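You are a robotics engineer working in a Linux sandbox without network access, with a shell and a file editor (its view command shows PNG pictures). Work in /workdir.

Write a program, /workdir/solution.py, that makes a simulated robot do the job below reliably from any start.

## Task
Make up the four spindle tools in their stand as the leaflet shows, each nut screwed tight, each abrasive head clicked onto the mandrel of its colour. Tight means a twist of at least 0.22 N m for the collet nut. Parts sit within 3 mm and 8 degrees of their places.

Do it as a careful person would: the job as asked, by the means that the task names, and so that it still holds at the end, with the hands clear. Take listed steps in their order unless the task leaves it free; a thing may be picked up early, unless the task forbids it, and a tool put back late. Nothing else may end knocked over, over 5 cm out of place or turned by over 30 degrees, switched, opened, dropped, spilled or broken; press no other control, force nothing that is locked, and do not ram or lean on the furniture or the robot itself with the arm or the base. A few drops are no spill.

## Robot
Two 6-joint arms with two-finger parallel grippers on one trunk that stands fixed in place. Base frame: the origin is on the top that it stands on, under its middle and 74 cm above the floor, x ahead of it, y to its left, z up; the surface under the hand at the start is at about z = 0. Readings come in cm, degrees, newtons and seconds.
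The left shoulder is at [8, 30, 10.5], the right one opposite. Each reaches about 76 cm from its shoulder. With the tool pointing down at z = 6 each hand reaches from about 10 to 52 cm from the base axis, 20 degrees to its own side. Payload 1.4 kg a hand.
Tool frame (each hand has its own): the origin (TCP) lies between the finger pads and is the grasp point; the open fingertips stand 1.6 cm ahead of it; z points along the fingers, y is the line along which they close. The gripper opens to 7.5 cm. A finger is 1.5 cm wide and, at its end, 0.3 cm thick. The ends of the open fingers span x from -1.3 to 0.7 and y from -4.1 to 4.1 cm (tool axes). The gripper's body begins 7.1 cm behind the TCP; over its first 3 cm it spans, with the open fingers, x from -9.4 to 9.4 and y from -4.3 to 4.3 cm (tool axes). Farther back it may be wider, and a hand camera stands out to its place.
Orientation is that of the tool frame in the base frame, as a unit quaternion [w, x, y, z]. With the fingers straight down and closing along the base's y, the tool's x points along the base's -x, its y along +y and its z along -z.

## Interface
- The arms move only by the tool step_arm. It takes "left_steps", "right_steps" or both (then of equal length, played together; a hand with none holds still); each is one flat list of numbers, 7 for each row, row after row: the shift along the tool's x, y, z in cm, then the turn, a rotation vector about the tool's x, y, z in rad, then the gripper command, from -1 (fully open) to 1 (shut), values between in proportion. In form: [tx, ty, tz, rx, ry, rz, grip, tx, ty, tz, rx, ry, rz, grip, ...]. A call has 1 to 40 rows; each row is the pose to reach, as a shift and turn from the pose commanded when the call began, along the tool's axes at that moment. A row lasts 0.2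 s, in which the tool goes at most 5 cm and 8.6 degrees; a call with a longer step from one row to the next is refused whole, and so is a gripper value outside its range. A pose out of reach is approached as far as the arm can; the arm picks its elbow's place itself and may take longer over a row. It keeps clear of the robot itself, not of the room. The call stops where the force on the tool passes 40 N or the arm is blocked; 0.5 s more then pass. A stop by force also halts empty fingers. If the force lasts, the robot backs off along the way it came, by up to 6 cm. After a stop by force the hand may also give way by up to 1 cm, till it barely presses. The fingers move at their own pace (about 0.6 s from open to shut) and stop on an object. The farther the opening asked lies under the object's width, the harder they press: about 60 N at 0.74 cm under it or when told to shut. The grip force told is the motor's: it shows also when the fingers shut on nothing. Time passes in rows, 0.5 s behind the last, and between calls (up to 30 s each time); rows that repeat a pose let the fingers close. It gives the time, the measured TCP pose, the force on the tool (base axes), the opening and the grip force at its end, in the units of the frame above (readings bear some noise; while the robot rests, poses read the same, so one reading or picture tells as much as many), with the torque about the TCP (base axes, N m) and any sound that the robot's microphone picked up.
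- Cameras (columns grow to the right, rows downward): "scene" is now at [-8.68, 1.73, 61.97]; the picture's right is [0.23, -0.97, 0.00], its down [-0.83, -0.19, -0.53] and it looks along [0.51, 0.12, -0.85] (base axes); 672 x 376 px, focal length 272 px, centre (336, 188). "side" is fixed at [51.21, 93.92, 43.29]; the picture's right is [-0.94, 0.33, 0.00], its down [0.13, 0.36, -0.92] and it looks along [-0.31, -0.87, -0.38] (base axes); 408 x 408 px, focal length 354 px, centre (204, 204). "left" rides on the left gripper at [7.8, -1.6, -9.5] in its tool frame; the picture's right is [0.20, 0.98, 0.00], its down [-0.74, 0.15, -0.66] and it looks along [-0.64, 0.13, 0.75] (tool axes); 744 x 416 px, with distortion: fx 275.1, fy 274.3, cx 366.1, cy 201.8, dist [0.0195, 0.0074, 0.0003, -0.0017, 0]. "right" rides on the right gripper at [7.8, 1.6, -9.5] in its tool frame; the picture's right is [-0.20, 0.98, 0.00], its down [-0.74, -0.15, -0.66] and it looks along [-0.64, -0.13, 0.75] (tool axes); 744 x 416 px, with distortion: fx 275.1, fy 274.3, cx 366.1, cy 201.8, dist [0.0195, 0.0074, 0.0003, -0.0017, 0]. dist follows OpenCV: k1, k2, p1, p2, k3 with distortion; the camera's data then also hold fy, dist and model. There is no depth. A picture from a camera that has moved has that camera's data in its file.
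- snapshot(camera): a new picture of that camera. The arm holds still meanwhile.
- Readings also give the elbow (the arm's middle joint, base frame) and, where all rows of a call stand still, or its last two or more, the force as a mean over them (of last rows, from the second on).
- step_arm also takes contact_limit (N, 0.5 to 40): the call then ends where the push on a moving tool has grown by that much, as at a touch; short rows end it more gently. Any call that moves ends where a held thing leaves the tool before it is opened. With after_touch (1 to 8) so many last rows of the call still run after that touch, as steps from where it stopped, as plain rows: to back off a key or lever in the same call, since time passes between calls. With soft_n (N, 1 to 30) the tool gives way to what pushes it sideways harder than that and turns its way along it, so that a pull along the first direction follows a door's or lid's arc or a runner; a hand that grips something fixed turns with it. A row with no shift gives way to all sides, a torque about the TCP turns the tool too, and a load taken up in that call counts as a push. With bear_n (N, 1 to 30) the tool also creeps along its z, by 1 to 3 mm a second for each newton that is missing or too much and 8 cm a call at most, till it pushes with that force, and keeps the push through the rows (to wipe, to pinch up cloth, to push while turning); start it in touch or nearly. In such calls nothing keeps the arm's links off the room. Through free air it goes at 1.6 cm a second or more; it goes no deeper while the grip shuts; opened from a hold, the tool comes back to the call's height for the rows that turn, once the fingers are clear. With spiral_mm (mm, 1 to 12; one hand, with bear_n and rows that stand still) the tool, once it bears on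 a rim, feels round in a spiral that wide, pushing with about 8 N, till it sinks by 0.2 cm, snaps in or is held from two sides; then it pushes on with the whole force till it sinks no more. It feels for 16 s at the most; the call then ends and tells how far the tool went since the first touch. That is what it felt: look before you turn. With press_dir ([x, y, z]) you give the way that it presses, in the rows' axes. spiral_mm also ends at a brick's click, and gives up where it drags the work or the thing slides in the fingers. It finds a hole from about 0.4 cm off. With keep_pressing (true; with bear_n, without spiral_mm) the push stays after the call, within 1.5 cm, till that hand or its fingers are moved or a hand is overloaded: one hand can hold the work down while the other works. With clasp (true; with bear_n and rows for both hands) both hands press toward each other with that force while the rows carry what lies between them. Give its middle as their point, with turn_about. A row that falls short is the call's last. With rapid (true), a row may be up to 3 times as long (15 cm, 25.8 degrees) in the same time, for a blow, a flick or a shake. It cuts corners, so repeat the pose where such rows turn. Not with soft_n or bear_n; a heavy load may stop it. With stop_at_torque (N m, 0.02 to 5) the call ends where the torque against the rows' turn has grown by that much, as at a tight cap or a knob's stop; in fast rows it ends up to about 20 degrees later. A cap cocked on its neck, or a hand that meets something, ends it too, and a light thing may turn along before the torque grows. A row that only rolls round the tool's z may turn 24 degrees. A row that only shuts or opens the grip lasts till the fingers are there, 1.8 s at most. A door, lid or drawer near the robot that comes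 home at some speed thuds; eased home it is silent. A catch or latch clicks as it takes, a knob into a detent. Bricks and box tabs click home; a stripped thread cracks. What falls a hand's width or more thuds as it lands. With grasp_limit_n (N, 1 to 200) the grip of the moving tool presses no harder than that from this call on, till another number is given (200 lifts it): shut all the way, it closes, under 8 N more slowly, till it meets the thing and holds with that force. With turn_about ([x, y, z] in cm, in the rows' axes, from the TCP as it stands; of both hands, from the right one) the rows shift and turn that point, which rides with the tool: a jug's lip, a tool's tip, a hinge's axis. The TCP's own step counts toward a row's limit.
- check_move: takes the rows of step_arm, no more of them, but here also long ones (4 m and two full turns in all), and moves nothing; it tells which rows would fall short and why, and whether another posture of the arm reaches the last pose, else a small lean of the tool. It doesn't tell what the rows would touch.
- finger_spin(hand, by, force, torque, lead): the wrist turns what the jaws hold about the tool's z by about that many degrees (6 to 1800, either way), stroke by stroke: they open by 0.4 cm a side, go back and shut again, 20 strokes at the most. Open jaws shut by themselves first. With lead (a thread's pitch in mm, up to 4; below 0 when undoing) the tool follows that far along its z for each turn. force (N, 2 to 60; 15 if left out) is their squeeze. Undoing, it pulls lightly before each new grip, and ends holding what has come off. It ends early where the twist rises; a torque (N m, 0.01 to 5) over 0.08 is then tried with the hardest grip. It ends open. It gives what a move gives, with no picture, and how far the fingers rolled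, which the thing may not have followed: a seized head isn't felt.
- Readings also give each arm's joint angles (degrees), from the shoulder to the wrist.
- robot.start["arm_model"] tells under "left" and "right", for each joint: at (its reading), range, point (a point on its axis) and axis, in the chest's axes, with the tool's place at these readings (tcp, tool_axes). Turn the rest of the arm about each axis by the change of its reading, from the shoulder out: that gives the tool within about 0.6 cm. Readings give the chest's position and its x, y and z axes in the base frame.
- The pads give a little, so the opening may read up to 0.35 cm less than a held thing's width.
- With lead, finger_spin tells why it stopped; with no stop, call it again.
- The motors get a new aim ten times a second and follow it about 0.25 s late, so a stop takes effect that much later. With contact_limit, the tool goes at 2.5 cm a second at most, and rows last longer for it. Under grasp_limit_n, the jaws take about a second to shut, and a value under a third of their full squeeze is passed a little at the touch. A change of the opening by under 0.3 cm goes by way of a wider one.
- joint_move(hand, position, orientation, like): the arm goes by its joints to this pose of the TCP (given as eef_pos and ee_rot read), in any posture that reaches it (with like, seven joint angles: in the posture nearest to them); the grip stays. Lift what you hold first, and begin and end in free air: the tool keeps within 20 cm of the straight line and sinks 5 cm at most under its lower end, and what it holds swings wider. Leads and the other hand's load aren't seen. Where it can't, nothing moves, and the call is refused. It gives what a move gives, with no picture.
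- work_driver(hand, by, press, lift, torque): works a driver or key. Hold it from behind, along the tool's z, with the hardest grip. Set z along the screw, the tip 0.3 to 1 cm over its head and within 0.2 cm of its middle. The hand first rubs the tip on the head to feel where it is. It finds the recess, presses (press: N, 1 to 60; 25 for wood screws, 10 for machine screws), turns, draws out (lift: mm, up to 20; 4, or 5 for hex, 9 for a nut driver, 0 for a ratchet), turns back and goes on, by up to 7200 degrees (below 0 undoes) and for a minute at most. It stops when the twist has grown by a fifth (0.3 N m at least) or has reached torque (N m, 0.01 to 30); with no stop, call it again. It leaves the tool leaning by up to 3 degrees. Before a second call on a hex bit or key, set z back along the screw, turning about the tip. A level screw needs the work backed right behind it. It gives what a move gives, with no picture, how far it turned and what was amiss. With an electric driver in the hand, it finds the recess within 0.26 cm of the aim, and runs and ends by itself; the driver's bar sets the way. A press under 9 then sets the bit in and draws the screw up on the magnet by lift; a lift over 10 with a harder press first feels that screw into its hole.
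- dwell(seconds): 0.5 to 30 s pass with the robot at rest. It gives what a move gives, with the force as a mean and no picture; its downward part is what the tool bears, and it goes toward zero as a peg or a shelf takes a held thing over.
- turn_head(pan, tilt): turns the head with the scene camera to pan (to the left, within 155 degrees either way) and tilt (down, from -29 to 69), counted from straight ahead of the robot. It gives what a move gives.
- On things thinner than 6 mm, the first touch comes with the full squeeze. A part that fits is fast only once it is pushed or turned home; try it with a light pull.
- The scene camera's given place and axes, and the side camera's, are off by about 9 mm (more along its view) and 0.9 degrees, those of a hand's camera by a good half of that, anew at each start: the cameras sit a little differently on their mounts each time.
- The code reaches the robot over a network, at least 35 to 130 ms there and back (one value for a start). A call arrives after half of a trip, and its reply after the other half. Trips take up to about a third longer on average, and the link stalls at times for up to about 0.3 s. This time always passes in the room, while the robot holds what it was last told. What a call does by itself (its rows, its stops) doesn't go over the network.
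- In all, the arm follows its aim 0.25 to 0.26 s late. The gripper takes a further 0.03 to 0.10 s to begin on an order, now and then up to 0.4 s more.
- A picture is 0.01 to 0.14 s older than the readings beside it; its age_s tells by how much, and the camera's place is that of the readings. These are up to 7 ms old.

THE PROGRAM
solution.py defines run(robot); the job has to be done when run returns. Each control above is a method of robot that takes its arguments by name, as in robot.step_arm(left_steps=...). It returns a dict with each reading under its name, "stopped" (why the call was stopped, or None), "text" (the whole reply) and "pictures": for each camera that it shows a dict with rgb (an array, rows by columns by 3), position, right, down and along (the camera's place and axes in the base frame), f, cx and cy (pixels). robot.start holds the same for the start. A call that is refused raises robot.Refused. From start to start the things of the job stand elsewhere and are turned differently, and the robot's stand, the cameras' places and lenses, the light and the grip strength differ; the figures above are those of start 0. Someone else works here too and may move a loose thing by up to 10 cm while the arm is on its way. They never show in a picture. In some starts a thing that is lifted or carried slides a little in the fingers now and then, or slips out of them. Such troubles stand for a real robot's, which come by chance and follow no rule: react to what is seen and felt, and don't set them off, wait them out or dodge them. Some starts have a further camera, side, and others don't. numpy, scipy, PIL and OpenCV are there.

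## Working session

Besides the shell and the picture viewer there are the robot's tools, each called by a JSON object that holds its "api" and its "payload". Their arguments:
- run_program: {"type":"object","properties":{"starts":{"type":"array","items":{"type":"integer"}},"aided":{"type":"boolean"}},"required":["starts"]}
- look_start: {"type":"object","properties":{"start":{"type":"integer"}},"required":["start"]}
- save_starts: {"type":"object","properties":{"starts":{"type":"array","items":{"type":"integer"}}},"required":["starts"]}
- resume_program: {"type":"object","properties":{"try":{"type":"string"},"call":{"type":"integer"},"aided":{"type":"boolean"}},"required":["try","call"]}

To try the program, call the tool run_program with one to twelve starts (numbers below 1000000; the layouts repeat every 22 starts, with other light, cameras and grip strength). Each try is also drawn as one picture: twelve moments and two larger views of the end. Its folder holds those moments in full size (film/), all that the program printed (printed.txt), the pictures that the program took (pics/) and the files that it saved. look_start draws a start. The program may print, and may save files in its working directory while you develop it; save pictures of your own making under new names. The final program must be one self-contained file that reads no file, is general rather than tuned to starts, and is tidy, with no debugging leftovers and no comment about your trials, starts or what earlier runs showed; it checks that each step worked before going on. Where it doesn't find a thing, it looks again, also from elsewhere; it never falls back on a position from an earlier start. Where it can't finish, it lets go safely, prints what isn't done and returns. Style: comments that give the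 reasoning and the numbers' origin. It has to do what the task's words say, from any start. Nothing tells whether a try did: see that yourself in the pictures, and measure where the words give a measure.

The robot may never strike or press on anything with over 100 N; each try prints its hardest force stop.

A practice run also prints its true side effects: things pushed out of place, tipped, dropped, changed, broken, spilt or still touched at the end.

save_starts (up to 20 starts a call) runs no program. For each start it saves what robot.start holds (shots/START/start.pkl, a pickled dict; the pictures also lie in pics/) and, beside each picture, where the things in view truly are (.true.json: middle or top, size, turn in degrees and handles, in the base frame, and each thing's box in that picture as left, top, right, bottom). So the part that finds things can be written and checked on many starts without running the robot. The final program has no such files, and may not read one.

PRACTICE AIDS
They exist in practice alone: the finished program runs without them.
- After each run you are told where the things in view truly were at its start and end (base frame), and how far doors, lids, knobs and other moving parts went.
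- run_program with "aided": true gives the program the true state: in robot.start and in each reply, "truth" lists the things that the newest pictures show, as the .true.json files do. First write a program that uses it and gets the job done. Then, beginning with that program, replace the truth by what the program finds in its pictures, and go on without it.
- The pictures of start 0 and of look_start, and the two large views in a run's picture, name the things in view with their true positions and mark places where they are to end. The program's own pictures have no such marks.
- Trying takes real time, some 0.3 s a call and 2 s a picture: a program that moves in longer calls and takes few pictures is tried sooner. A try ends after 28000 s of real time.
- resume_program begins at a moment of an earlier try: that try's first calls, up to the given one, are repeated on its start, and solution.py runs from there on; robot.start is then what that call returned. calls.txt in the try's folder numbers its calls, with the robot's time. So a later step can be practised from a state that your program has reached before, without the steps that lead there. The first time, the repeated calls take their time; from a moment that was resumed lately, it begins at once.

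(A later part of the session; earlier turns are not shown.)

```bash
cd /workdir && cat src/g_motion.py src/h_survey.py
```

```text
# ---------------------------------------------------------------------------------------------
# Driving the robot. Every move is given from the measured pose, so that whatever the soft
# joints left over from the move before is made up for.
# ---------------------------------------------------------------------------------------------

class Trouble(Exception):
    """A step did not work as it should."""


def row_share(joints):
    """The steps between rows of joints, as shares of the 5 cm and 8.6 degrees that a row may go."""
    tools = chain(joints)[:, 6]
    steps = as_step(inverse(tools[:-1]) @ tools[1:])
    return np.maximum(norm(steps[:, :3]) / 4.5, norm(steps[:, 3:]) / (8.3 * DEG))


class Driver:
    def __init__(self, robot):
        self.robot, self.world = robot, World()
        self.planner, self.arms = Planner(self.world), list(self.world.arms.values())
        self.opening = {arm: FULL_OPENING for arm in self.arms}
        self.views, self.heard = [], ''
        self.read(robot.start)

    def read(self, reply):
        self.reply = reply
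        self.heard += ' '.join(line for line in reply['text'].split('\n') if line.startswith('heard'))
        for arm in self.arms:
            arm.read(reply)
        return reply

    def rows(self, arm, joints, **options):
        """Plays rows of joint readings, 0.2 s each, and returns why they stopped, if they did."""
        joints = np.vstack([arm.joints, joints])
        parts = row_share(joints).astype(int) + 1
        joints = np.vstack([np.linspace(a, b, n + 1)[1:] for a, b, n in zip(joints, joints[1:], parts)])
        origin, tools = chain(arm.joints)[6], chain(joints)[:, 6]
        grip = 1 - 2 * self.opening[arm] / FULL_OPENING
        for first in range(0, len(tools), 40):
            steps = as_step(inverse(origin) @ tools[first:first + 40])
            options[arm.name + '_steps'] = np.c_[steps, np.full(len(steps), grip)].ravel().tolist()
            if self.read(self.robot.step_arm(**options))['stopped']:
                break
            origin = tools[first:first + 40][-1]
        if arm.load and arm.width < .3:
            raise Trouble(f'the {arm.load.kind} slipped out of the fingers')
        return self.reply['stopped']

    def follow(self, arm, corners):
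        """Runs along a planned path, easing into each corner, since the arm lags by 0.25 s."""
        rows, start = [], arm.joints
        for end in corners:
            for count in itertools.count(2):
                t = np.linspace(0, 1, count + 1)[:, None]
                joints = start + (end - start) * (t - .13 * np.sin(2 * np.pi * t))
                if row_share(joints).max() < 1:
                    break
            rows, start = rows + list(joints[1:]), end
        if self.rows(arm, rows):
            raise Trouble(f'the {arm.name} arm was stopped on its way: {self.reply["stopped"]}')

    def travel(self, arm, joints, without=()):
        way = self.planner.path(arm, joints, max(arm.width, self.opening[arm]), without)
        if not way:
            raise Trouble(f'no free path for the {arm.name} arm')
        self.follow(arm, way)

    def slide(self, arm, tool, step=1.2, rest=0, **options):
        """Moves the tool straight to a true pose, by so many cm a row."""
        start = arm.tool()
        change = np.r_[place(tool) - place(start), as_step(tool @ inverse(start))[3:]]
        count = int(max(norm(change[:3]) / step, norm(change[3:]) / (6 * DEG))) + 1
        joints = arm.joints_for(np.array([nudged(start, change * min(k / count, 1))
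                                          for k in range(1, count + rest + 1)]))
        if joint_room(joints).min() < 0:
            raise Trouble(f'the {arm.name} arm cannot reach')
        return self.rows(arm, joints, **options)

    def grip(self, arm, opening, **options):
        self.opening[arm] = min(opening, FULL_OPENING)
        self.rows(arm, [arm.joints] * 2, **options)
        return arm.width

    def park(self, arm):
        """Draws the arm in and swings it outward, where it is out of the way and out of view."""
        if abs(arm.joints - PARKED[arm.name]).max() > 3 * DEG:
            self.travel(arm, PARKED[arm.name])

    def picture(self, camera):
        view = self.world.view(camera, self.robot.snapshot(camera=camera)['pictures'][camera])
        self.views.append(view)
        return view

    def look(self, camera, **options):
        return self.world.fit(self.picture(camera), **options)

    def head_picture(self, point):
        pan = np.arctan2(point[Y], point[X] + 16) / DEG         # the head turns 16 cm behind the origin
        self.read(self.robot.turn_head(pan=float(pan), tilt=56.))
        return self.picture('scene')


# ---------------------------------------------------------------------------------------------
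# Getting to know the bench, and keeping track of what lies on it.
# ---------------------------------------------------------------------------------------------

# Large things first: what they explain in the pictures is then not taken for something small.
NEEDED = {'chuck': 4, 'flap wheel': 1, 'disc pad': 1, 'nut': 4, 'collet': 4, 'felt bob': 1,
          **dict.fromkeys(SHANKS.values(), 1)}
SURE = .5           # a part that is there shows over 0.6 of its edges, an empty place under 0.4


class Surveyor(Driver):
    def __init__(self, robot):
        super().__init__(robot)
        self.stand, self.fast, self.tumbled = None, [], set()   # fast: the parts in the stand
        self.lost = []                      # parts that are no longer where they were believed

    def all(self, kind):
        return [body for body in self.world.bodies if body.kind == kind]

    def missing(self):
        return {kind: count - len(self.all(kind)) for kind, count in NEEDED.items() if count > len(self.all(kind))}

    def bench(self, spacing, centres=(), radius=np.inf):
        """Points on the table within the arms' reach, or those of them near some centres."""
        x, y = grid(np.arange(TABLE_FRONT + 3, TABLE_BACK, spacing),
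                    place(self.stand.pose)[Y] + np.arange(1 - TABLE_HALF, TABLE_HALF, spacing))
        reach = np.min([np.hypot(x - bx, y - by) for bx, by, _ in BASES.values()], 0)
        near = np.min([np.hypot(x - cx, y - cy) for cx, cy, _ in centres] or [0 * x], 0)
        return np.c_[x, y, 0 * x][(5 < reach) & (reach < 66) & (near < radius)]

    def rise(self):
        """Lifts both hands straight up, before anything is known of what stands round them."""
        for arm in self.arms:
            for joints in above(arm, arm.joints):
                self.slide(arm, arm.tool(joints), 2.5)
            self.park(arm)

    def find_stand(self):
        for spread_out in (18, 0, 36):
            for y in {-spread_out, spread_out}:
                self.head_picture((30, y))
            search = Search(self.world, self.views)
            for kind in ('stand', 'block'):
                for found in search.fixtures(kind)[:1]:
                    if found.merit > 1.5 and not self.all(kind):
                        search.add(self.world.add(Body(kind, found.pose), spread(2, 0, 0, 3)))
            if self.all('stand'):
                self.stand, = self.all('stand')
                # Until the leaflet is found it may be anywhere from 16 cm behind the stand on.
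                self.planner.clutter = [Body('leaflet', self.stand.pose @ shift((16, y, 0))) for y in (-40, 0, 40)]
                return self.refit()
        raise Trouble('the stand was not found')

    def find_fixtures(self):
        """The blue fixtures look alike, so each place goes to the kind whose edges fit it best."""
        search, sigmas, candidates = self.refit(), spread(.5, 0, 0, 2), []
        for kind in LANDMARKS:
            for found in search.fixtures(kind) if not self.all(kind) else ():
                found.body, found.share = search.check(kind, found.pose, sigmas)
                candidates.append(found)
        for found in sorted(candidates, key=lambda f: -f.share * f.merit):
            if found.share > SURE and not any(b.kind == found.body.kind or overlap(b, found.body) for b in self.world.bodies):
                self.world.add(found.body, sigmas)
        for found in search.fixtures('leaflet')[:1]:
            self.world.add(Body('leaflet', found.pose), sigmas)
            self.planner.clutter = []

    def marks(self):
        return np.vstack([carry(b.pose, b.shape.solids[0].points) for b in self.world.bodies if b.kind in LANDMARKS])

    def calibrate(self, arm):
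        """A hand's camera learns its arm's errors on the fixtures."""
        marks, learnt = self.marks(), 0
        for _ in range(10):
            weights = self.world.random.uniform(.3, 1, len(marks))
            way, _ = self.planner.viewpoint(arm, marks, weights, 35)
            if way:
                self.follow(arm, way)
                learnt += bool(self.look(arm.name, fingers=True))
            if learnt == 2:
                return
        raise Trouble(f'the {arm.name} camera could not be matched to the stand')

    def scan(self, arm, cells, need, most):
        """Takes pictures of cells on the table for as long as a view is worth a good part of what
        they still need, which is counted down. A fixture in view keeps the picture's pose right."""
        marks, mine = self.marks(), cells[:, Y] * BASES[arm.name][Y] > 0
        enough = min(len(cells) * .2, 28)
        for _ in range(most):
            weights = np.r_[need.clip(0) * (.3 + mine), np.full(len(marks), .4 * enough / len(marks))]
            if weights[:len(cells)].sum() < enough:
                break
            way, worth = self.planner.viewpoint(arm, np.vstack([cells, marks]), weights, 28)
            if worth[:len(cells)] @ weights[:len(cells)] < enough:
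                break
            self.follow(arm, way)
            self.look(arm.name)
            need -= worth[:len(cells)]

    def refit(self):
        """Old pictures again, with all that has been learnt since."""
        for view in self.views:
            self.world.fit(view)
        return Search(self.world, [view for view in self.views if view.fitted])

    def survey(self):
        self.rise()
        self.find_stand()
        cells = self.bench(4.)
        need = np.full(len(cells), 2.2)
        for arm in self.arms:
            self.calibrate(arm)
            # The arm is over the middle now, so the head sees where it was parked.
            self.world.fit(self.head_picture((20, 1.5 * BASES[arm.name][Y])))
            self.scan(arm, cells, need, 10)
            self.park(arm)
        if 'side' in self.robot.start['pictures']:
            self.look('side')
        self.find_fixtures()
        self.find_parts()
        self.restock()

    def find_parts(self):
        search, slots = self.refit(), self.slots()
        if slots:
            gains = np.array([search.gain(SHAPES[kind], np.array(slots))[0] for kind in SHANKS.values()])
            order = max(itertools.permutations(range(4)), key=lambda order: gains[range(4), order].sum())
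            for kind, k in zip(SHANKS.values(), order):
                search.add(self.world.add(Body(kind, slots[k]), spread(.08, .05, 1, 0)))
        self.take_stock(search, self.bench(.8))

    def slots(self):
        return [rack.pose @ shift((0, y, RACK_FLOOR)) for rack in self.all('rack') for y in RACK_SLOTS]

    def take_stock(self, search, points, last=False):
        """Adds the missing parts to the world, as far as they show over these points. In the last
        resort the right colours make up for poor edges; each part is confirmed before it is taken."""
        for kind, count in self.missing().items():
            likely = [b.pose for b in self.lost if b.kind == kind] + self.slots() * (kind in SHANKS.values())
            for found in search.parts(kind, count, points[:, X], points[:, Y], kind in self.tumbled, likely):
                others = [b for b in self.world.bodies if b.kind in NEEDED and not b.holder and
                          (b.kind == kind or b not in self.fast)]
                sure = found.share > SURE or (last and found.share > .35 and found.merit > 2.2)
                if sure and kind in self.missing() and not any(overlap(found.body, b) for b in others):
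                    pose, sigmas = at_rest(kind, found.body.pose, self.world.bodies)
                    search.add(self.world.add(Body(kind, pose), sigmas))
        self.lost = [body for body in self.lost if body.kind in self.missing()]

    def restock(self):
        """Looks for missing parts with new pictures, in widening circles round their last places."""
        for attempt, radius in enumerate((13, 26, np.inf, np.inf)):
            self.views = self.views[:0] if len(self.views) > 8 or radius < 20 else self.views
            centres = [body.middle() for body in self.lost]
            if not self.missing():
                break
            if not centres and radius < np.inf:
                continue
            cells = self.bench(3. if radius < 20 else 4., centres, radius)
            need = np.full(len(cells), 1.8)
            for arm in sorted(self.arms, key=lambda arm: norm(cells - BASES[arm.name]).mean()):
                if (need > .5).mean() > .1:
                    self.park(self.world.other(arm))
                    self.scan(arm, cells, need, 8)
            self.take_stock(Search(self.world, [view for view in self.views if view.fitted]),
                            self.bench(.8, centres, radius), attempt == 3)
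        self.lost = []

    def lose(self, body):
        if body.holder:
            body.pose, body.holder.load, body.holder = self.world.pose_of(body), None, None
            self.tumbled.add(body.kind)
        self.world.remove(body)
        self.lost.append(body)

    def audit(self, seen):
        """Loose parts whose edges and colours both are gone from the last picture have been
        moved. They are sought in that same picture first."""
        view = self.views[-1]
        for body, (count, share) in seen.items():
            if body.kind in NEEDED and body not in self.fast and not body.holder and count > 30 and share < .4:
                world = self.world.frozen()
                world.bodies.remove(body)
                if Search(world, [view]).rate(body.shape, body.pose).merit < .8:
                    self.lose(body)
                    self.take_stock(Search(self.world, [view]), self.bench(.8, [body.middle()], 13))
```

```bash
cd /workdir && cat src/i_handling.py
```

```text
# ---------------------------------------------------------------------------------------------
# Picking parts up and putting them down.
# ---------------------------------------------------------------------------------------------

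TURNED = (np.arange(len(SPINS))[:, None] + np.arange(len(SPINS))) % len(SPINS)
TOUCH = 9           # N; the joints' friction alone changes the force reading by up to 8
# How a held part may lie off, along the tool's axes: the pads leave it no play along y.
IN_HAND = np.array([.25, .04, .3, .7 * DEG, 4 * DEG, 1.5 * DEG])


class Handler(Surveyor):
    def __init__(self, robot):
        super().__init__(robot)
        self.failed = []                    # legs that went wrong; their grasps are shunned

    def rise_for(self, body, pose):
        """How far above a pose a part is free of all that is in or round it, and open fingers are
        free of the part."""
        x, y = grid(*[np.linspace(-1, 1, 13) * body.shape.radius] * 2)
        x, y, _ = (np.c_[x, y, 0 * x][np.hypot(x, y) <= body.shape.radius] + body.middle(pose)).T
        top = heights(x, y, [b for b in self.world.bodies if b is not body and not b.holder]).max()
        bottom = carry(pose, body.shape.points)[:, Z].min()
        return max(top + 1 - bottom, 4.2 if body.kind in SHANKS.values() else 3.2)

    def free_spots(self, body):
        """A few places on the table with room round them, those that both arms reach first."""
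        points = self.bench(2.)
        reach = np.array([norm(points - base) for base in BASES.values()])
        others = [(b.shape, b.pose) for b in self.world.bodies if b is not body and not b.holder]
        ring = np.array([(4 * np.cos(a), 4 * np.sin(a), .5) for a in SPINS[::4]] + [(0, 0, .5)])
        room = gaps(points[:, None] + ring, np.zeros(len(ring)), others + [(FOOTINGS, np.eye(4))], -FAR)
        worth = np.where((room > .5) & (reach.min(0) > 20), room - .3 * np.maximum(reach.max(0), 40), -np.inf)
        spots = []
        while len(spots) < 9 and np.isfinite(worth.max()):
            spots.append(points[worth.argmax()])
            worth[norm(points - spots[-1]) < 7] = -np.inf
        return spots

    def plan_leg(self, body, goal, relay=True):
        """The arm, the grasp and the pose to carry a part to: its goal if one grasp suits both
        ends, else a place on the table from where it can be taken anew, by either arm."""
        lying = tilt_of(body.pose) > 45 * DEG
        depth = 1.35 if lying and body.kind in SHANKS.values() else None    # the table is near
        grasps = grasp_of(body.kind, *grid(LEANS, SPINS), depth)

        def costs(pose):
            rise = self.rise_for(body, pose)
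            found = [self.planner.strain(arm, body, pose, grasps, rise) for arm in self.arms]
            return np.reshape(found, (2, len(LEANS), len(SPINS)))

        # Axes from here on: arm, lean, how the part is turned when set down, spin of the grasp.
        # The more the hand leans, the less its camera sees of the top of things.
        leaning = (abs(LEANS - 15 * DEG) / (35 * DEG))[:, None, None]**2
        here = costs(body.pose)[:, :, None] + leaning
        for leg in self.failed:
            off = as_step(inverse(leg.start @ leg.grasp) @ body.pose @ grasps) / np.repeat((4, 30 * DEG), 3)
            here[self.arms.index(leg.arm)] += 4 * np.exp(-norm(off)**2).reshape(here.shape[1:])
        there = costs(goal)[..., TURNED]
        if body.kind == 'chuck':
            there[:, :, abs(np.sin(SPINS)) > .01] = np.inf
        plans = [(here + there, goal)]
        # A part that can be gripped with little lean can at least be stood up afterwards.
        onward = np.minimum(there.min(2, keepdims=True), 20 if lying else np.inf) + 3 * leaning
        for tilt, headings in ((0, [0]), (np.pi / 2, SPINS[::6])):
            if not relay or not np.isfinite(here.min()) or min(p[0].min() for p in plans) < (15 if tilt else 7):
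                break
            for spot, heading in itertools.product(self.free_spots(body), headings):
                pose = resting(body.shape, *spot, tilt, heading, 0)
                between = costs(pose)[..., TURNED]
                plans.append((here + between + (between + onward).min((0, 1, 3))[:, None] + 3, pose))
        total, pose = min(plans, key=lambda plan: plan[0].min())
        arm, lean, turned, spin = np.unravel_index(total.argmin(), total.shape)
        return SimpleNamespace(body=body, start=body.pose, goal=goal, pose=pose @ turn(Z, SPINS[turned]),
                               arm=self.arms[arm], grasp=grasp_of(body.kind, LEANS[lean], SPINS[spin], depth),
                               last=pose is goal, cost=total.min())

    def settle(self, arm, tool, **options):
        """Slides to a true pose, and again if the joints' friction has kept the tool off it."""
        for _ in range(3):
            if self.slide(arm, tool, **options) or norm(place(arm.tool()) - place(tool)) < .08:
                break
        return self.reply['stopped']

    def examine(self, arm, body, sigmas, doubts=()):
        """Takes a picture and fits a part anew in it. Each doubt is a share of its edges under
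        which other poses are tried, those poses and their spreads; one has to fit clearly better.
        Returns the share of its edges that were found, None if too few should show."""
        view = self.picture(arm.name)
        self.audit(self.world.fit(view, [b for b in self.world.bodies if b is not body], fingers=True))
        if not view.fitted:
            return None
        before = body.pose
        best = self.try_pose(view, body, before, sigmas)[0] if doubts else 1
        for enough, poses, wider in doubts:
            if best < enough:
                share, pose = max((self.try_pose(view, body, p, wider) for p in poses), key=lambda t: t[0])
                if share > best + (.05 if body.holder else .01):
                    best, body.pose = share, pose
        self.world.doubt(body, sigmas)
        count, share = self.world.fit(view, [body]).get(body, (0, 0))
        if share < SURE:
            body.pose = before
        return share if count > 20 else None

    def try_pose(self, view, body, pose, sigmas):
        world = self.world.frozen()
        world.bodies.remove(body)
        twin = world.add(Body(body.kind, pose, holder=body.holder), sigmas)
        world.fit(view, [twin])
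        count, share = world.fit(view, [twin]).get(twin, (0, 0))
        return share * count / (count + 5), twin.pose

    def confirm(self, arm, body):
        """Makes sure that a loose part is still there, and how it lies."""
        sigmas, doubts = at_rest(body.kind, body.pose, self.world.bodies)[1], []
        if body.kind == 'chuck':                                                # the flats
            doubts = [(1, body.pose @ turn(Z, SPINS[2:18:2]), sigmas)]
        elif tilt_of(body.pose) > 45 * DEG or body.kind in self.tumbled:        # end for end
            doubts = [(1, [body.pose @ shift(UP * body.shape.height) @ turn(X, np.pi)], sigmas)]
        share = self.examine(arm, body, sigmas, doubts)
        if share is not None and share < SURE:
            self.lose(body)
            self.take_stock(Search(self.world, self.views[-1:]), self.bench(.8, [body.middle()], 13))
            raise Trouble(f'the {body.kind} is not where it was')
        return share is not None

    def pick(self, leg):
        """Takes a part, after a look from overhead and one from just above it. If it lies
        otherwise than was thought, the leg is planned anew."""
        body = leg.body
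        rise = shift(UP * self.rise_for(body, body.pose))
        self.park(self.world.other(leg.arm))
        ring = body.middle() + np.array([(r * np.cos(a), r * np.sin(a), 0) for r in (2, 8) for a in SPINS[::3]])
        way, _ = self.planner.viewpoint(leg.arm, ring, np.repeat((3, 1), 12), 20,
                                        leg.arm.joints_for(rise @ body.pose @ leg.grasp))
        if way:
            self.opening[leg.arm] = FULL_OPENING
            self.follow(leg.arm, way)
            self.confirm(leg.arm, body)
        for looks in range(4):
            change = as_step(inverse(leg.start) @ body.pose)
            if norm(change[:3]) > .6 or norm(change[3:]) > 8 * DEG:
                vars(leg).update(vars(self.plan_leg(body, leg.goal)))
            elif looks:
                break
            if self.lost or not np.isfinite(leg.cost) or looks == 3:
                raise Trouble(f'there is no sure way to the {body.kind}')
            self.park(self.world.other(leg.arm))
            self.opening[leg.arm] = GRIPS[body.kind].width + 2 * FINGER_GAP
            self.travel(leg.arm, leg.arm.joints_for(rise @ body.pose @ leg.grasp))
            self.confirm(leg.arm, body)
        arm, tool = leg.arm, body.pose @ leg.grasp
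        self.views = []
        try:
            self.slide(arm, shift(UP * .3) @ tool, .8)
            if self.reply['stopped'] or self.settle(arm, tool):
                raise Trouble(f'the fingers met something on the way to the {body.kind}')
            self.take(arm, body)
        finally:
            self.slide(arm, rise @ tool)

    def take(self, arm, body):
        """Shuts the fingers on a part. They centre it between them and set it square to them."""
        grip = GRIPS[body.kind]
        if not -.5 < self.grip(arm, 0) - grip.width < .25:          # the pads give up to 0.35
            self.grip(arm, grip.width + 2 * FINGER_GAP)
            raise Trouble(f'the fingers did not shut on the {body.kind}')
        pose = inverse(arm.tool()) @ body.pose @ shift(UP * grip.height)
        square = nudged(pose, np.r_[0, -pose[Y, 3], 0, np.cross(axis_of(pose), unit(axis_of(pose) * (1, 0, 1)))])
        body.pose, body.holder, arm.load = square @ shift(-UP * grip.height), arm, body
        self.world.doubt(body, IN_HAND / 3)

    def check_load(self, arm):
        """Sees how the part sits in the fingers; it may have slid along them or swung round."""
        body = arm.load
        slips = [shift(UP * slid) @ turn(Y, swung * DEG) @ body.pose
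                 for slid, swung in zip(*grid((-.5, 0, .5, 1), (-30, -15, 0, 15, 30)))]
        share = self.examine(arm, body, IN_HAND / 3, [(1, [body.pose], IN_HAND), (SURE + .1, slips, IN_HAND)])
        if share is not None and share < SURE - .1:
            raise Trouble(f'it is not clear how the {body.kind} sits in the fingers')

    def aim(self, arm, pose, tool=None):
        """The tool's pose that brings its load to a pose: for a round part, the one nearest to a
        given pose of the tool or to the present one."""
        if arm.load.kind in ROUND:
            pose = laid_on((arm.tool() if tool is None else tool) @ arm.load.pose, pose)
        return pose @ inverse(arm.load.pose)

    def bring(self, leg):
        """Carries the part to above where the leg ends."""
        arm, body = leg.arm, leg.body
        self.check_load(arm)
        above = shift(UP * self.rise_for(body, leg.pose)) @ leg.pose
        joints = arm.joints_for(self.aim(arm, above, above @ leg.grasp))
        if joint_room(joints) < 0:
            raise Trouble(f'the {body.kind} has swung too far in the fingers')
        self.travel(arm, joints)
        self.check_load(arm)

    def let_go(self, arm):
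        """Opens the fingers and lifts them clear."""
        body = arm.load
        body.pose, body.holder, arm.load = self.world.pose_of(body), None, None
        self.world.doubt(body, spread(.2, .2, 2, 4))
        self.grip(arm, max(arm.width, GRIPS[body.kind].width) + 2 * FINGER_GAP)
        self.views = []
        self.withdraw(arm, self.rise_for(body, body.pose))

    def withdraw(self, arm, rise):
        """Lifts the hand straight up, as much of the way as its joints allow."""
        tools = shift(np.outer(np.linspace(1, .1, 10), UP * rise)) @ arm.tool()
        for tool in tools[joint_room(arm.joints_for(tools)) > DEG][:1]:
            self.slide(arm, tool)

    def set_down(self, arm, pose):
        """Lowers the load on to the table and lets go."""
        body = arm.load
        self.slide(arm, self.aim(arm, shift(UP * .5) @ pose), .8, contact_limit=2 * TOUCH)
        self.slide(arm, self.aim(arm, shift(UP * -.2) @ pose), .2, contact_limit=TOUCH)
        self.let_go(arm)
        body.pose = at_rest(body.kind, laid_on(body.pose, pose), self.world.bodies)[0]
```

```bash
cd /workdir && cat src/j_job.py; cat dev.py exp/trace.py replay.py rep.py
```

```text
# ---------------------------------------------------------------------------------------------
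# The job. The leaflet's steps are: all chucks into the stand, all collets into the chucks, each
# shank to the label of its tool, all nuts screwed on, and each head on to its mandrel.
# ---------------------------------------------------------------------------------------------

CHUCK, COLLET, SHANK, NUT, HEAD = range(5)
# How high above the chuck's tip the lower end of each part comes to rest, as measured.
SEATS = {COLLET: 7.43, SHANK: 6.25, NUT: 9.25}
# Let go this near to its seat, a part is caught and slides home; a chuck's flats must be down.
CAUGHT = {CHUCK: .35, COLLET: 1., SHANK: 1.5, NUT: .6}
MANDREL_SHOULDER = 7.2
NUT_SNUG, NUT_PITCH = 8.82, .15
# The twist to reach, in N m: the 0.22 asked for, up to 0.2 of friction in the reading, and some.
NUT_TORQUE = .55
MOST_MOVES = 24


class Station:
    """One hole of the stand: the kinds of part that belong there, and the parts that are in."""

    def __init__(self, stand, y, colour):
        self.stand, self.y, self.parts, self.tight = stand, y, [], False
        self.kinds = ['chuck', 'collet', SHANKS[colour], 'nut'] + ([HEADS[colour]] if colour in HEADS else [])

    def seat(self, level):
        if level == CHUCK:
            return self.stand.pose @ shift((0, self.y, STAND_TOP - FLANGE_LOW))
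        if level == HEAD:
            return shift(place(self.parts[SHANK].pose @ shift(UP * MANDREL_SHOULDER)))
        return shift(place(self.parts[CHUCK].pose @ shift(UP * SEATS[level])))

    def mouth(self, level):
        """The point where a part first meets what it goes into or on to."""
        if level == CHUCK:
            return place(self.stand.pose @ shift((0, self.y, STAND_TOP)))
        below = self.parts[min(level - 1, SHANK)]
        return place(below.pose @ shift(UP * below.shape.height))


class Job(Handler):
    def __init__(self, robot):
        super().__init__(robot)
        self.stations = []

    def press(self, arm, force, spiral=None):
        """Pushes the load straight down, feeling round for the hole if a spiral (mm) is given."""
        options = {'spiral_mm': spiral} if spiral else {}
        self.rows(arm, [arm.joints] * (3 if spiral else 10), bear_n=force,
                  press_dir=(-arm.tool()[Z, :3]).tolist(), **options)

    def insert(self, arm, station, leg):
        """Lowers the load into its seat. Returns whether it got there."""
        level, body = len(station.parts), arm.load

        def pose_at(point):
            return shift(point - place(leg.pose)) @ leg.pose

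        def short():
            return place(self.world.pose_of(body))[Z] - place(station.seat(level))[Z]

        for _ in range(3):
            self.settle(arm, self.aim(arm, pose_at(station.mouth(level) + UP * .7)))
            self.check_load(arm)
            if norm((place(self.world.pose_of(body)) - station.mouth(level))[:2]) < .12:
                break
        # The fingertips would meet the chuck, so the collet falls its last few millimetres.
        spare = .3 if level == COLLET else 0
        self.heard = ''
        self.slide(arm, self.aim(arm, pose_at(place(station.seat(level)) + UP * (spare - .15))), .5, contact_limit=TOUCH)
        if level == HEAD:
            # The catch takes at about 12 N, once the pin is 0.4 cm in.
            for _ in range(2):
                if 'snap' not in self.heard:
                    self.press(arm, 20, 3 if short() > .75 else None)
            return 'snap' in self.heard
        for _ in range(2):
            if short() > spare + .15:
                self.press(arm, 8, 3 if short() > 1 else None)
        if level == CHUCK and .3 < short() < 1:
            # The flange rides on the rails; turning it to and fro lets its flats drop between them.
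            for angle in (8, -16, 24, -32):
                if short() > .3:
                    self.slide(arm, self.aim(arm, nudged(self.world.pose_of(body), (0, 0, -.3, 0, 0, angle * DEG))), rest=2)
        return short() < CAUGHT[level]

    def seated(self, arm, station, body):
        """Whether a picture shows the part in its place. The task allows 3 mm and 8 degrees."""
        level = len(station.parts)
        seat = station.seat(level)
        body.pose = laid_on(body.pose, seat)
        share = self.examine(arm, body, spread(.12, .25, 1.5, 3))
        if share is None and self.view_station(arm, station):
            share = self.examine(arm, body, spread(.12, .25, 1.5, 3))
        if share is not None and share < SURE:
            self.tumbled.add(body.kind)
            self.lose(body)
            return False
        off = place(body.pose) - place(station.seat(level))
        return norm(off[:2]) < .3 and (-.7 if level == NUT else -.3) < off[Z] < .25 and tilt_of(body.pose) < 6 * DEG

    def view_station(self, arm, station):
        points = station.mouth(CHUCK) + np.array([(x, y, z) for x, y, z in zip(*grid((-3, 3), (-3, 3), (0, 6, 12)))])
        way, _ = self.planner.viewpoint(arm, points, np.ones(len(points)), 20)
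        if way:
            self.follow(arm, way)
        return bool(way)

    def mount(self, station, leg):
        """Carries a part one leg of its way, and seats it if that leg ends at the station."""
        self.pick(leg)
        arm, body = leg.arm, leg.body
        self.bring(leg)
        if not leg.last:
            return self.set_down(arm, leg.pose)
        for _ in range(3):
            if self.insert(arm, station, leg):
                break
            self.withdraw(arm, station.mouth(len(station.parts))[Z] + 1 - place(self.world.pose_of(body))[Z])
        else:
            raise Trouble(f'the {body.kind} would not go in')
        self.let_go(arm)
        if not self.seated(arm, station, body):
            raise Trouble(f'the {body.kind} is not in its place')
        station.parts.append(body)
        self.fast.append(body)

    def plan_strokes(self, nut):
        """The arm, and the longest run of its poses round the nut, clockwise. Straight down is
        out of the wrist's range here, so the hand leans and goes round on a cone."""
        leans, rise, best = np.arange(10, 45, 6) * DEG, self.rise_for(nut, nut.pose), (0, None, None)
        for arm, lean in itertools.product(self.arms, leans):
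            grasps = grasp_of('nut', lean, -SPINS)
            cost = self.planner.strain(arm, nut, shift(place(nut.pose)), grasps, rise)
            for first, count in itertools.product(range(len(SPINS)), range(4, 14)):
                run = (first + np.arange(count)) % len(SPINS)
                best = max(best, (count - 2 * cost[run].max() - 2 * lean, arm, grasps[run]), key=lambda b: b[0])
        if not best[1]:
            raise Trouble('there is no room to turn the nut')
        return best[1:]

    def screw(self, station):
        """Turns the nut down, stroke by stroke, and tightens it."""
        nut, chuck = station.parts[NUT], station.parts[CHUCK]
        arm, grasps = self.plan_strokes(nut)
        rise, wide = self.rise_for(nut, nut.pose), GRIPS['nut'].width + 2 * FINGER_GAP

        def stroke(height):
            return arm.joints_for(shift(place(chuck.pose @ shift(UP * height))) @ grasps)

        def torque():
            return self.reply[arm.name + '_torque'][Z]

        height = place(nut.pose)[Z] - place(chuck.pose)[Z]
        self.park(self.world.other(arm))
        self.opening[arm] = wide
        self.travel(arm, stroke(height + rise)[0])
        self.look(arm.name)
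        try:
            self.slide(arm, arm.tool(stroke(height)[0]), .8)
            # Three turns run the nut down; one more may pass before the thread catches.
            for _ in range(int(6 * len(SPINS) / (len(grasps) - 1))):
                self.settle(arm, arm.tool(stroke(height)[0]))
                if abs(self.grip(arm, 0) - GRIPS['nut'].width) > .5:
                    raise Trouble('the fingers did not shut on the nut')
                height = max(height - NUT_PITCH * (len(grasps) - 1) / len(SPINS), NUT_SNUG)
                joints = stroke(height - .05)
                fine = np.array([np.interp(np.arange(0, len(joints) - 1, .3), range(len(joints)), q) for q in joints.T]).T
                stopped = self.rows(arm, fine[2::2], stop_at_torque=.2)
                at = norm(fine - arm.joints).argmin()
                for step in fine[at + 1:at + 13] if stopped else ():
                    if torque() < NUT_TORQUE:
                        self.rows(arm, [step] * 3)
                station.tight = bool(stopped) and torque() >= NUT_TORQUE
                self.grip(arm, wide)
                if station.tight:
                    break
                self.rows(arm, joints[norm(joints - arm.joints).argmin()::-1])
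        finally:
            self.grip(arm, wide)
            self.withdraw(arm, rise)
        nut.pose = chuck.pose @ shift(UP * NUT_SNUG)
        self.examine(arm, nut, spread(.05, .3, 1, 0))
        # A twist that rises while the nut is still high means that it is cocked, not tight.
        station.tight &= place(nut.pose)[Z] - place(chuck.pose)[Z] < NUT_SNUG + .2
        if not station.tight:
            raise Trouble('the nut did not tighten')

    def next_leg(self, stations):
        """The next station and leg. Parts and stations are paired from left to right."""
        level, pairs = len(stations[0].parts), []
        for kind in dict.fromkeys(station.kinds[level] for station in stations):
            parts = sorted((b for b in self.all(kind) if b not in self.fast), key=lambda b: -b.middle()[Y])
            pairs += zip([station for station in stations if station.kinds[level] == kind], parts)
        # What one part blocks is free once that part is gone, so the easy ones go first.
        for relay, limit in ((False, 4), (True, np.inf)):
            for station, body in pairs:
                leg = self.plan_leg(body, station.seat(level), relay)
                if leg.cost < limit:
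                    return station, leg
        raise Trouble(f'no {stations[0].kinds[level]} was found within reach')

    def unload(self, arm):
        """Puts the load down on the table, however it sits in the fingers."""
        body = arm.load
        for spot in sorted(self.free_spots(body), key=lambda spot: norm(spot - place(arm.tool()))):
            poses = turn(Z, SPINS) @ shift(-body.middle(self.world.pose_of(body))) @ self.world.pose_of(body)
            poses = np.concatenate([poses, [laid_on(pose, shift(place(pose))) for pose in poses]])
            poses = shift(spot - UP * carry(poses, body.shape.points)[..., Z].min(1)[:, None]) @ poses
            grasp = inverse(body.pose)[None]
            costs = [self.planner.strain(arm, body, pose, grasp, 4)[0] + 5 * tilt_of(pose) for pose in poses]
            if np.isfinite(min(costs)):
                pose = poses[np.argmin(costs)]
                self.travel(arm, arm.joints_for(shift(UP * 4) @ pose @ grasp[0]))
                self.tumbled.add(body.kind)
                return self.set_down(arm, pose)
        raise Trouble(f'there is no place to put the {body.kind} down')

    def recover(self):
        """After any trouble: empty hands, and every part found again."""
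        for arm in self.arms:
            if arm.load and arm.width < .3:
                self.lose(arm.load)
            if arm.load:
                self.unload(arm)
        self.restock()

    def advance(self, level):
        """Does the next thing that this step of the leaflet asks for. Returns False if none is left."""
        slack = [s for s in self.stations if level == NUT and len(s.parts) > NUT and not s.tight]
        waiting = [s for s in self.stations if len(s.parts) == level < len(s.kinds) and (s.tight or level < HEAD)]
        if slack:
            self.screw(slack[0])
        elif waiting:
            station, leg = self.next_leg(waiting)
            try:
                self.mount(station, leg)
            except Trouble:
                self.failed.append(leg)
                raise
        return bool(slack or waiting)

    def assemble(self):
        """Goes through the leaflet's steps. A step takes four to twelve moves if all goes well."""
        for level in (CHUCK, COLLET, SHANK, NUT, HEAD):
            upset = False
            for _ in range(MOST_MOVES):
                try:
                    if upset or self.lost:
                        upset = False
                        self.recover()
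                    if not self.advance(level):
                        break
                except Trouble as trouble:
                    print(f'Trying again: {trouble}.')
                    upset = True
            if upset:
                self.recover()

    def work(self):
        try:
            self.survey()
            self.stations = [Station(self.stand, y, colour) for y, colour in zip(STATIONS, LABEL_COLOURS)]
        except Trouble as trouble:
            print(f'Not done: no part is in the stand, because {trouble}.')
        self.finish()

    def finish(self):
        try:
            self.assemble()
        except Trouble as trouble:
            print(f'Giving up: {trouble}.')
        for arm in self.arms:
            self.retire(arm)
        for station in self.stations:
            tool, left = station.kinds[-1 if len(station.kinds) > HEAD else SHANK], station.kinds[len(station.parts):]
            if left:
                print(f'Not done: the {tool} tool still lacks its {", ".join(left)}.')
            if len(station.parts) > NUT and not station.tight:
                print(f'Not done: the nut of the {tool} tool is not tight.')

    def retire(self, arm):
        """Leaves the hand empty and clear of the work. A load is lowered till it rests on something."""
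        try:
            if arm.load:
                drop = carry(self.world.pose_of(arm.load), arm.load.shape.points)[:, Z].min()
                self.slide(arm, shift(-UP * drop) @ arm.tool(), .4, contact_limit=TOUCH)
                self.let_go(arm)
            self.park(arm)
        except Trouble as trouble:
            print(f'The {arm.name} arm is not parked: {trouble}.')


def run(robot):
    Job(robot).work()
# ---- development harness (not part of the final program)
import pickle,time,traceback,os,sys
np.set_printoptions(precision=2,suppress=True,linewidth=170)
def pstr(T): return f"({T[0,3]:.2f},{T[1,3]:.2f},{T[2,3]:.2f}) t{tilt_of(T)/DEG:.1f} y{heading_of(T)/DEG:.1f}"
_LOG=open('log.txt','w')
def log(*a): print(*a,file=_LOG,flush=True)
def extra(r): return [l for l in r['text'].split('\n') if not l.startswith(('left_','right_','chest','head pan','t:')) and 'joints allow' not in l]
class Spy:
    Refused=None
    def __init__(s,robot): s.r=robot; s.start=robot.start; s.Refused=robot.Refused; s.n=0; s.t=0; s.calls=[]
    def __getattr__(s,name):
        def f(**k):
            r=getattr(s.r,name)(**k); s.n+=1; s.t=r.get('t',s.t)
            s.calls.append((name,{a:b for a,b in k.items()},{a:b for a,b in r.items() if a!='pictures'}))
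            if name not in('snapshot','turn_head') and (r['stopped'] or extra(r)): log(f'  [{s.n}] {name}',{a:b for a,b in k.items() if 'steps' not in a},r['stopped'],extra(r))
            return r
        return f
def draw(w,v,s=1.,gamma=.75):
    scene=w.frozen().stage(v); I=cv2.resize((255*(v.rgb[...,::-1]/255.)**gamma).astype(np.uint8),None,fx=s,fy=s,interpolation=cv2.INTER_CUBIC)
    o=v.outline(scene,[k for k,(b,_) in enumerate(scene) if b.kind!='robot'],5/s)
    if o is not None:
        for k in np.unique(o.index):
            for u in v.project(carry(scene[k][1],o.local[o.index==k])): cv2.circle(I,tuple(int(a) for a in ((u+.5)*s-.5)*16),10,(0,255,0),-1,cv2.LINE_AA,4)
    return I
_fit=World.fit; _pic=Driver.picture; _parts=Search.parts; JOB=None
def fit(s,view,bodies=None,fingers=False):
    real=s.cameras[view.camera] in s.slots; T0=view.pose.copy(); r=_fit(s,view,bodies,fingers)
    if real and not getattr(view,'logged',0):
        view.logged=1; d=as_step(inverse(T0)@view.pose)
        log(f"  [{getattr(view,'n',0)}] {view.camera} {'' if view.fitted else 'UNFIT'} {norm(d[:3]):.2f}/{norm(d[3:])/DEG:.2f}",' '.join(f"{b.kind[:3]}{'H' if b.holder else ''}{n}:{x:.2f}" for b,(n,x) in r.items() if n>25))
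        cv2.imwrite(f"o{getattr(view,'n',0):04d}_{view.camera}.jpg",draw(s,view,1.5),[1,85])
    return r
def pic(s,camera): v=_pic(s,camera); v.n=s.robot.n; return v
def parts(s,kind,*a,**k):
    t=time.process_time(); F=_parts(s,kind,*a,**k)
    log('  search',kind,f'{time.process_time()-t:.0f}s',' | '.join(f"({f.body.pose[0,3]:.0f},{f.body.pose[1,3]:.0f},{f.body.pose[2,3]:.1f}) t{tilt_of(f.body.pose)/DEG:.0f} g{f.gain:.0f} m{f.merit:.1f} s{f.share:.2f}" for f in F[:7])); return F
World.fit=fit; Driver.picture=pic; Search.parts=parts
class _P(pickle.Pickler):
    def persistent_id(s,o):
        if isinstance(o,Spy): return 'robot'
        if isinstance(o,Shape): return next((k for k,x in SHAPES.items() if x is o),None)
        if isinstance(o,type) and globals().get(o.__name__) is o: return 'class '+o.__name__
def checkpoint(job,name,views=False):
    V=job.views; job.views=V if views else []
    _P(open(f'{name}_{job.robot.n}.ck','wb')).dump(job); job.views=V; log(f'CHECKPOINT {name} call {job.robot.n} t={job.robot.t:.0f} cpu={time.process_time():.0f}')
def restore(f,robot):
    class U(pickle.Unpickler):
        def persistent_load(s,k): return robot if k=='robot' else globals()[k[6:]] if k.startswith('class ') else SHAPES[k]
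    return U(open(f,'rb')).load()
def run(robot):
    spy=Spy(robot)
    try: main(spy)
    except Exception: print(traceback.format_exc()[-900:]); log(traceback.format_exc())
    pickle.dump(spy.calls,open('calls.pkl','wb')); print(f'calls {spy.n} t={spy.t:.0f} cpu={time.process_time():.0f}')
# ---- tracing of the job (practice only)
import resource
TROUBLES=[]
def _wrap(cls,name,after=None,before=None):
    f=getattr(cls,name)
    def g(s,*a,**k):
        if before: before(s,*a,**k)
        t=time.process_time(); r=f(s,*a,**k)
        if after: after(s,r,time.process_time()-t,*a,**k)
        return r
    setattr(cls,name,g)
def L(s,*a): log(f'[{s.robot.n} t{s.robot.t:.0f}]',*a)
def FT(s,arm): r=s.reply; n=arm.name; return f"w{arm.width} F{r[n+'_contact_force']} T{r[n+'_torque']}"
def _init(s,*a):
    Exception.__init__(s,*a); f=sys._getframe(1); j=f.f_locals.get('self'); n=getattr(getattr(j,'robot',None),'n',0)
    TROUBLES.append(f'{n}:{a[0][:60]}'); log(f'TROUBLE [{n}]',*a)
Trouble.__init__=_init
Trouble.__reduce__=lambda s:(str,(s.args[0],))
def stock(s): log('STOCK',' | '.join(f'{b.kind} {pstr(b.pose)}' for b in s.world.bodies),'MISSING',s.missing())
_wrap(Job,'survey',lambda s,r,t:(stock(s),L(s,f'survey cpu {t:.0f}')))
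_wrap(Job,'find_fixtures',before=lambda s:checkpoint(s,'survey',True))
_wrap(Job,'restock',before=lambda s:s.missing() and L(s,'RESTOCK',s.missing(),[pstr(b.pose) for b in s.lost]))
_wrap(Job,'take_stock',lambda s,r,t,*a:L(s,'stock taken; missing',s.missing()))
_wrap(Job,'lose',before=lambda s,b:(L(s,'LOSE',b.kind,pstr(s.world.pose_of(b))),TROUBLES.append(f'{s.robot.n}:lose {b.kind}')))
_wrap(Job,'plan_leg',lambda s,r,t,b,*a,**k:L(s,f"leg {b.kind} {pstr(b.pose)} {r.arm.name} lean{180-tilt_of(r.grasp)/DEG:.0f} cost {r.cost:.1f}",'' if r.last else 'RELAY '+pstr(r.pose),f'cpu{t:.1f}'))
_wrap(Job,'examine',lambda s,r,t,arm,b,sig,poses=():(L(s,f"see {b.kind}{' H' if b.holder else ''} {pstr(b.pose)} share {r if r is None else round(r,2)}",'-> '+pstr(s.world.pose_of(b)) if b.holder else '','tries',np.array(TRIES[:10])),TRIES.clear()))
TRIES=[]
_wrap(Job,'try_pose',lambda s,r,t,*a:TRIES.append(r[0]))
_wrap(Job,'take',lambda s,r,t,arm,b:L(s,'took',pstr(b.pose),FT(s,arm)))
_wrap(Job,'press',lambda s,r,t,arm,*a:L(s,'pressed',a,pstr(s.world.pose_of(arm.load)),FT(s,arm)),lambda s,arm,*a:L(s,'press from',pstr(s.world.pose_of(arm.load)),FT(s,arm)))
_wrap(Job,'insert',lambda s,r,t,arm,st,leg:L(s,'INSERT',leg.body.kind,r,pstr(s.world.pose_of(leg.body)),'seat',pstr(st.seat(len(st.parts))),FT(s,arm)))
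_wrap(Job,'seated',lambda s,r,t,arm,st,b:L(s,'SEATED',b.kind,r,place(b.pose)-place(st.seat(len(st.parts))),f'tilt {tilt_of(b.pose)/DEG:.1f}'))
_wrap(Job,'plan_strokes',lambda s,r,t,n:L(s,'strokes',r[0].name,len(r[1]),f'lean{180-tilt_of(r[1][0])/DEG:.0f} cpu{t:.1f}'))
_wrap(Job,'screw',lambda s,r,t,st:L(s,'TIGHT',place(st.parts[NUT].pose)-place(st.parts[CHUCK].pose)),lambda s,st:checkpoint(s,'screw'))
_wrap(Job,'next_leg',before=lambda s,st:checkpoint(s,'leg'))
def _rows(s,r,t,arm,q,**o):
    if 'stop_at_torque' in o or (len(q)==3 and not o and not arm.load and arm.width<4.4 and s.opening[arm]==0): L(s,'  twist',bool(r),pstr(arm.tool()),FT(s,arm))
_wrap(Job,'rows',_rows)
_print=print
def print(*a,**k):
    if not str(a[0]).startswith('Trying again'): _print(*a,**k)
def run(robot):
    spy=Spy(robot); job=None
    try:
        if RESUME:
            f=glob.glob(f'/workdir/runs/{RESUME[0]}/*_{RESUME[1]}.ck')[0]; job=restore(f,spy); spy.n=RESUME[1]; job.finish()
        elif SURVEY: job=Job(spy); job.survey(); print('missing',job.missing(),[b.kind for b in job.world.bodies if b.kind not in NEEDED])
        else: job=Job(spy); job.work()
    except Exception: print(traceback.format_exc()[-700:]); log(traceback.format_exc())
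    pickle.dump(spy.calls,open('calls.pkl','wb'))
    if job and getattr(job,'stations',0): stock(job); print('parts',[len(s.parts) for s in job.stations],'tight',sum(s.tight for s in job.stations))
    print(f'calls {spy.n} cpu={time.process_time():.0f} rss={resource.getrusage(0).ru_maxrss//1000}',len(TROUBLES),'troubles',TROUBLES[:5])
import glob
RESUME=SURVEY=None
"""replay.py RUN LASTCALL [checkpoint call]: runs solution.py against a recorded try (smoke test); log in tmp/replay/"""
import sys,os,pickle,glob,json,cv2,runpy,shutil
run,last=sys.argv[1],int(sys.argv[2]); D=f'/workdir/runs/{run}'
calls=pickle.load(open(f'{D}/calls.pkl','rb'))
files=sorted([f for f in glob.glob(f'{D}/pics/*.png') if not os.path.basename(f).startswith('000_')],key=lambda f:int(os.path.basename(f).split('_')[0]))
pics=dict(zip([n for n,c in enumerate(calls) if c[0]=='snapshot'],files))
class Done(BaseException): pass
class R:
    Refused=RuntimeError
    start=pickle.load(open(f"/workdir/shots/{int(run.split('start')[1])%22}/start.pkl",'rb'))
    n=int(sys.argv[3]) if len(sys.argv)>3 else 0
    reply=start
    def step_arm(s,**k):
        if s.n>=last: raise Done
        if calls[s.n][0]!='snapshot': s.reply=calls[s.n][2]; s.n+=1
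        return s.reply
    turn_head=dwell=step_arm
    def snapshot(s,camera):
        while calls[s.n][0]!='snapshot' or calls[s.n][1]['camera']!=camera:
            if calls[s.n][0]!='snapshot': s.reply=calls[s.n][2]
            s.n+=1
            if s.n>=last: raise Done
        f=sys._getframe(1)
        while not hasattr(f.f_locals.get('self'),'planner'): f=f.f_back
        f.f_locals['self'].read(s.reply)
        p=json.load(open(pics[s.n][:-4]+'.json')); p['rgb']=cv2.imread(pics[s.n])[...,::-1].copy(); s.n+=1
        return {'pictures':{camera:p},'text':'','stopped':None}
shutil.rmtree('/workdir/tmp/replay',ignore_errors=True); os.makedirs('/workdir/tmp/replay'); os.chdir('/workdir/tmp/replay')
G=runpy.run_path('/workdir/solution.py')
if len(sys.argv)>3: G['run'].__globals__['RESUME']=(run,R.n)
try: G['run'](R())
except Done: print('replayed')
"""Offline access to a run's pictures: shots(run) -> [(call, camera, picture, reply)]; ck(file) -> job."""
from dbg import *
import lib
def shots(run):
    calls=pickle.load(open(f'runs/{run}/calls.pkl','rb')); out=[]; last=None
    files=sorted([f for f in glob.glob(f'runs/{run}/pics/*.png') if not os.path.basename(f).startswith('000_')],key=lambda f:int(os.path.basename(f).split('_')[0]))
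    for n,(name,k,r) in enumerate(calls,1):
        if 'left_eef_pos' in r: last=r
        if name=='snapshot':
            f=files.pop(0); assert f.endswith(k['camera']+'.png'),(f,k)
            out.append((n,k['camera'],f,last))
    return out
def picture(f):
    p=json.load(open(f[:-4]+'.json')); p['rgb']=cv2.imread(f)[...,::-1].copy(); return p
def view_of(w,s):
    for a in w.arms.values(): a.read(s[3])
    v=w.view(s[1],picture(s[2])); v.n=s[0]; return v
def ck(f):
    class U(pickle.Unpickler):
        def persistent_load(s,k): return None if k=='robot' else getattr(lib,k[6:]) if k.startswith('class ') else SHAPES[k]
    return U(open(f,'rb')).load()
```

```bash
cd /workdir && cat cal1.py; cat dbg.py; ls tmp/*.pkl; ls runs; cat lg.sh tr.sh
```

```text
"""vision-only camera poses of a run's hand pictures -> tmp/cal_RUN.pkl"""
from rep import *
run=sys.argv[1]; last=int(sys.argv[2]); S=shots(run); cks=sorted(int(f.split('_')[-1][:-3]) for f in glob.glob(f'runs/{run}/leg_*.ck')); out=[]
base=ck(f'runs/{run}/leg_{cks[0]}.ck').world
for s in S:
    if s[1] not in BASES or s[0]>last: continue
    c=max([k for k in cks if k<=s[0]] or cks[:1]); w=ck(f'runs/{run}/leg_{c}.ck').world; a=w.arms[s[1]]
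    w.bodies=[b for b in w.bodies if b.kind!='leaflet']; w.slots={a:np.arange(30)}; sd=np.zeros(30); sd[Arm.PLAY]=np.array([.4,.5,.5,1,1,1])*DEG
    w.cov=np.diag(sd**2); v=view_of(w,s); w.loosen=lambda *a:None
    r=w.fit(v); w.cov=np.diag(sd**2); r=w.fit(v)
    if not r: continue
    J=a.tool_twists(v.frames[a])[:,Arm.PLAY]; J[:3]+=np.cross(J[3:].T,place(v.pose)).T; cov=J@w.cov[Arm.PLAY,Arm.PLAY]@J.T
    out.append((s[0],s[1],a.joints,v.pose.copy(),cov,sum(c*x for c,x in r.values())))
pickle.dump(out,open(f'tmp/cal_{run}.pkl','wb')); print(run,len(out))
for c in cks[:1]+cks[3:4]+cks[-1:]:
    w=ck(f'runs/{run}/leg_{c}.ck').world
    for a in w.arms.values(): print(c,a.name,a.errors[:6]/DEG,a.errors[7:11]/DEG,a.errors[18:21],a.errors[24:27],place(w.bodies[0].pose)[:2])
import pickle,glob,json,os,time,sys
from lib import *
from mont import mont
import data
np.set_printoptions(precision=2,suppress=True,linewidth=170)
def mkview(w,p):
    for a in w.arms.values(): a.read(p['last'])
    v=w.view(p['cam'],p); v.file=os.path.basename(p['file']); return v
def draw(w,v,s=1.,scene=None,gamma=.75):
    scene=scene or w.stage(v); I=cv2.resize((255*(v.rgb[...,::-1]/255.)**gamma).astype(np.uint8),None,fx=s,fy=s,interpolation=cv2.INTER_CUBIC)
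    o=v.outline(scene,[k for k,(b,_) in enumerate(scene) if b.kind!='robot'],4/s)
    if o is not None:
        for k in np.unique(o.index):
            for u in v.project(carry(scene[k][1],o.local[o.index==k])): cv2.circle(I,tuple(int(a) for a in ((u+.5)*s-.5)*16),9,(0,255,0),-1,cv2.LINE_AA,4)
    m=(v.cast(v.lattice(4),scene).material==MATERIAL.robot).reshape(-1,len(np.arange(2,v.size[0],4)))
    m=cv2.resize(m.astype(np.uint8),I.shape[1::-1],interpolation=cv2.INTER_NEAREST)>0; I[m,2]=np.minimum(I[m,2].astype(int)+50,255)
    return I
def pstr(T): return f"({T[0,3]:.2f},{T[1,3]:.2f},{T[2,3]:.2f}) t{tilt_of(T)/DEG:.1f} y{np.arctan2(T[1,0],T[0,0])/DEG:.1f}"
NAME={'collet chuck':'chuck','spring collet':'collet','collet nut':'nut'}
def truth(s): return [(NAME.get(t['name'],t['name']),np.array(t['centre']),t) for t in json.load(open(f'shots/{s%22}/pics/000_scene.true.json'))['things']]
tmp/cal_023_start0.pkl
tmp/cal_023_start10.pkl
tmp/cal_023_start3.pkl
tmp/fing.pkl
tmp/matches.pkl
tmp/meas.pkl
tmp/poses.pkl
tmp/w12.pkl
tmp/w14.pkl
tmp/w7.pkl
003_start6
004_start6
005_start6
006_start12
006_start14
006_start7
007_start6
008_start14
008_start6
009_start6
010_start6
011_start6
012_start6
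013_start6
014_start6
015_start6
016_start6
017_start6
018_start6
019_start6
020_start6
021_start10
021_start2
021_start6
021_start8
022_start0
022_start1
022_start10
022_start2
022_start3
022_start4
022_start5
022_start8
023_start0
023_start1
023_start10
023_start2
023_start3
023_start4
023_start5
023_start8
#!/bin/sh
# lg.sh run: the log without the picture lines
grep -v '^  \[[0-9]*\] \(left\|right\|scene\|side\)' /workdir/runs/$1/log.txt | sed -e "s/the force on the tool changed by as much as was asked; the commanded pose now lies on the row's line, as far along as the tool got/TOUCH/g" | cut -c1-${2:-260}
#!/bin/sh
# tr.sh run from to [width]: log lines between two call numbers
./lg.sh $1 ${4:-200} | awk -v a=$2 -v b=$3 '{ if (match($0,/\[[0-9]+/) && RSTART<12) n=substr($0,RSTART+1,RLENGTH-1)+0; if (n>=a && n<=b) print }' | grep -v '^CHECKPOINT\|^STOCK' | sed -e 's/  tries.*//; s/ tries.*//; s/ cpu[0-9.]*$//'
```

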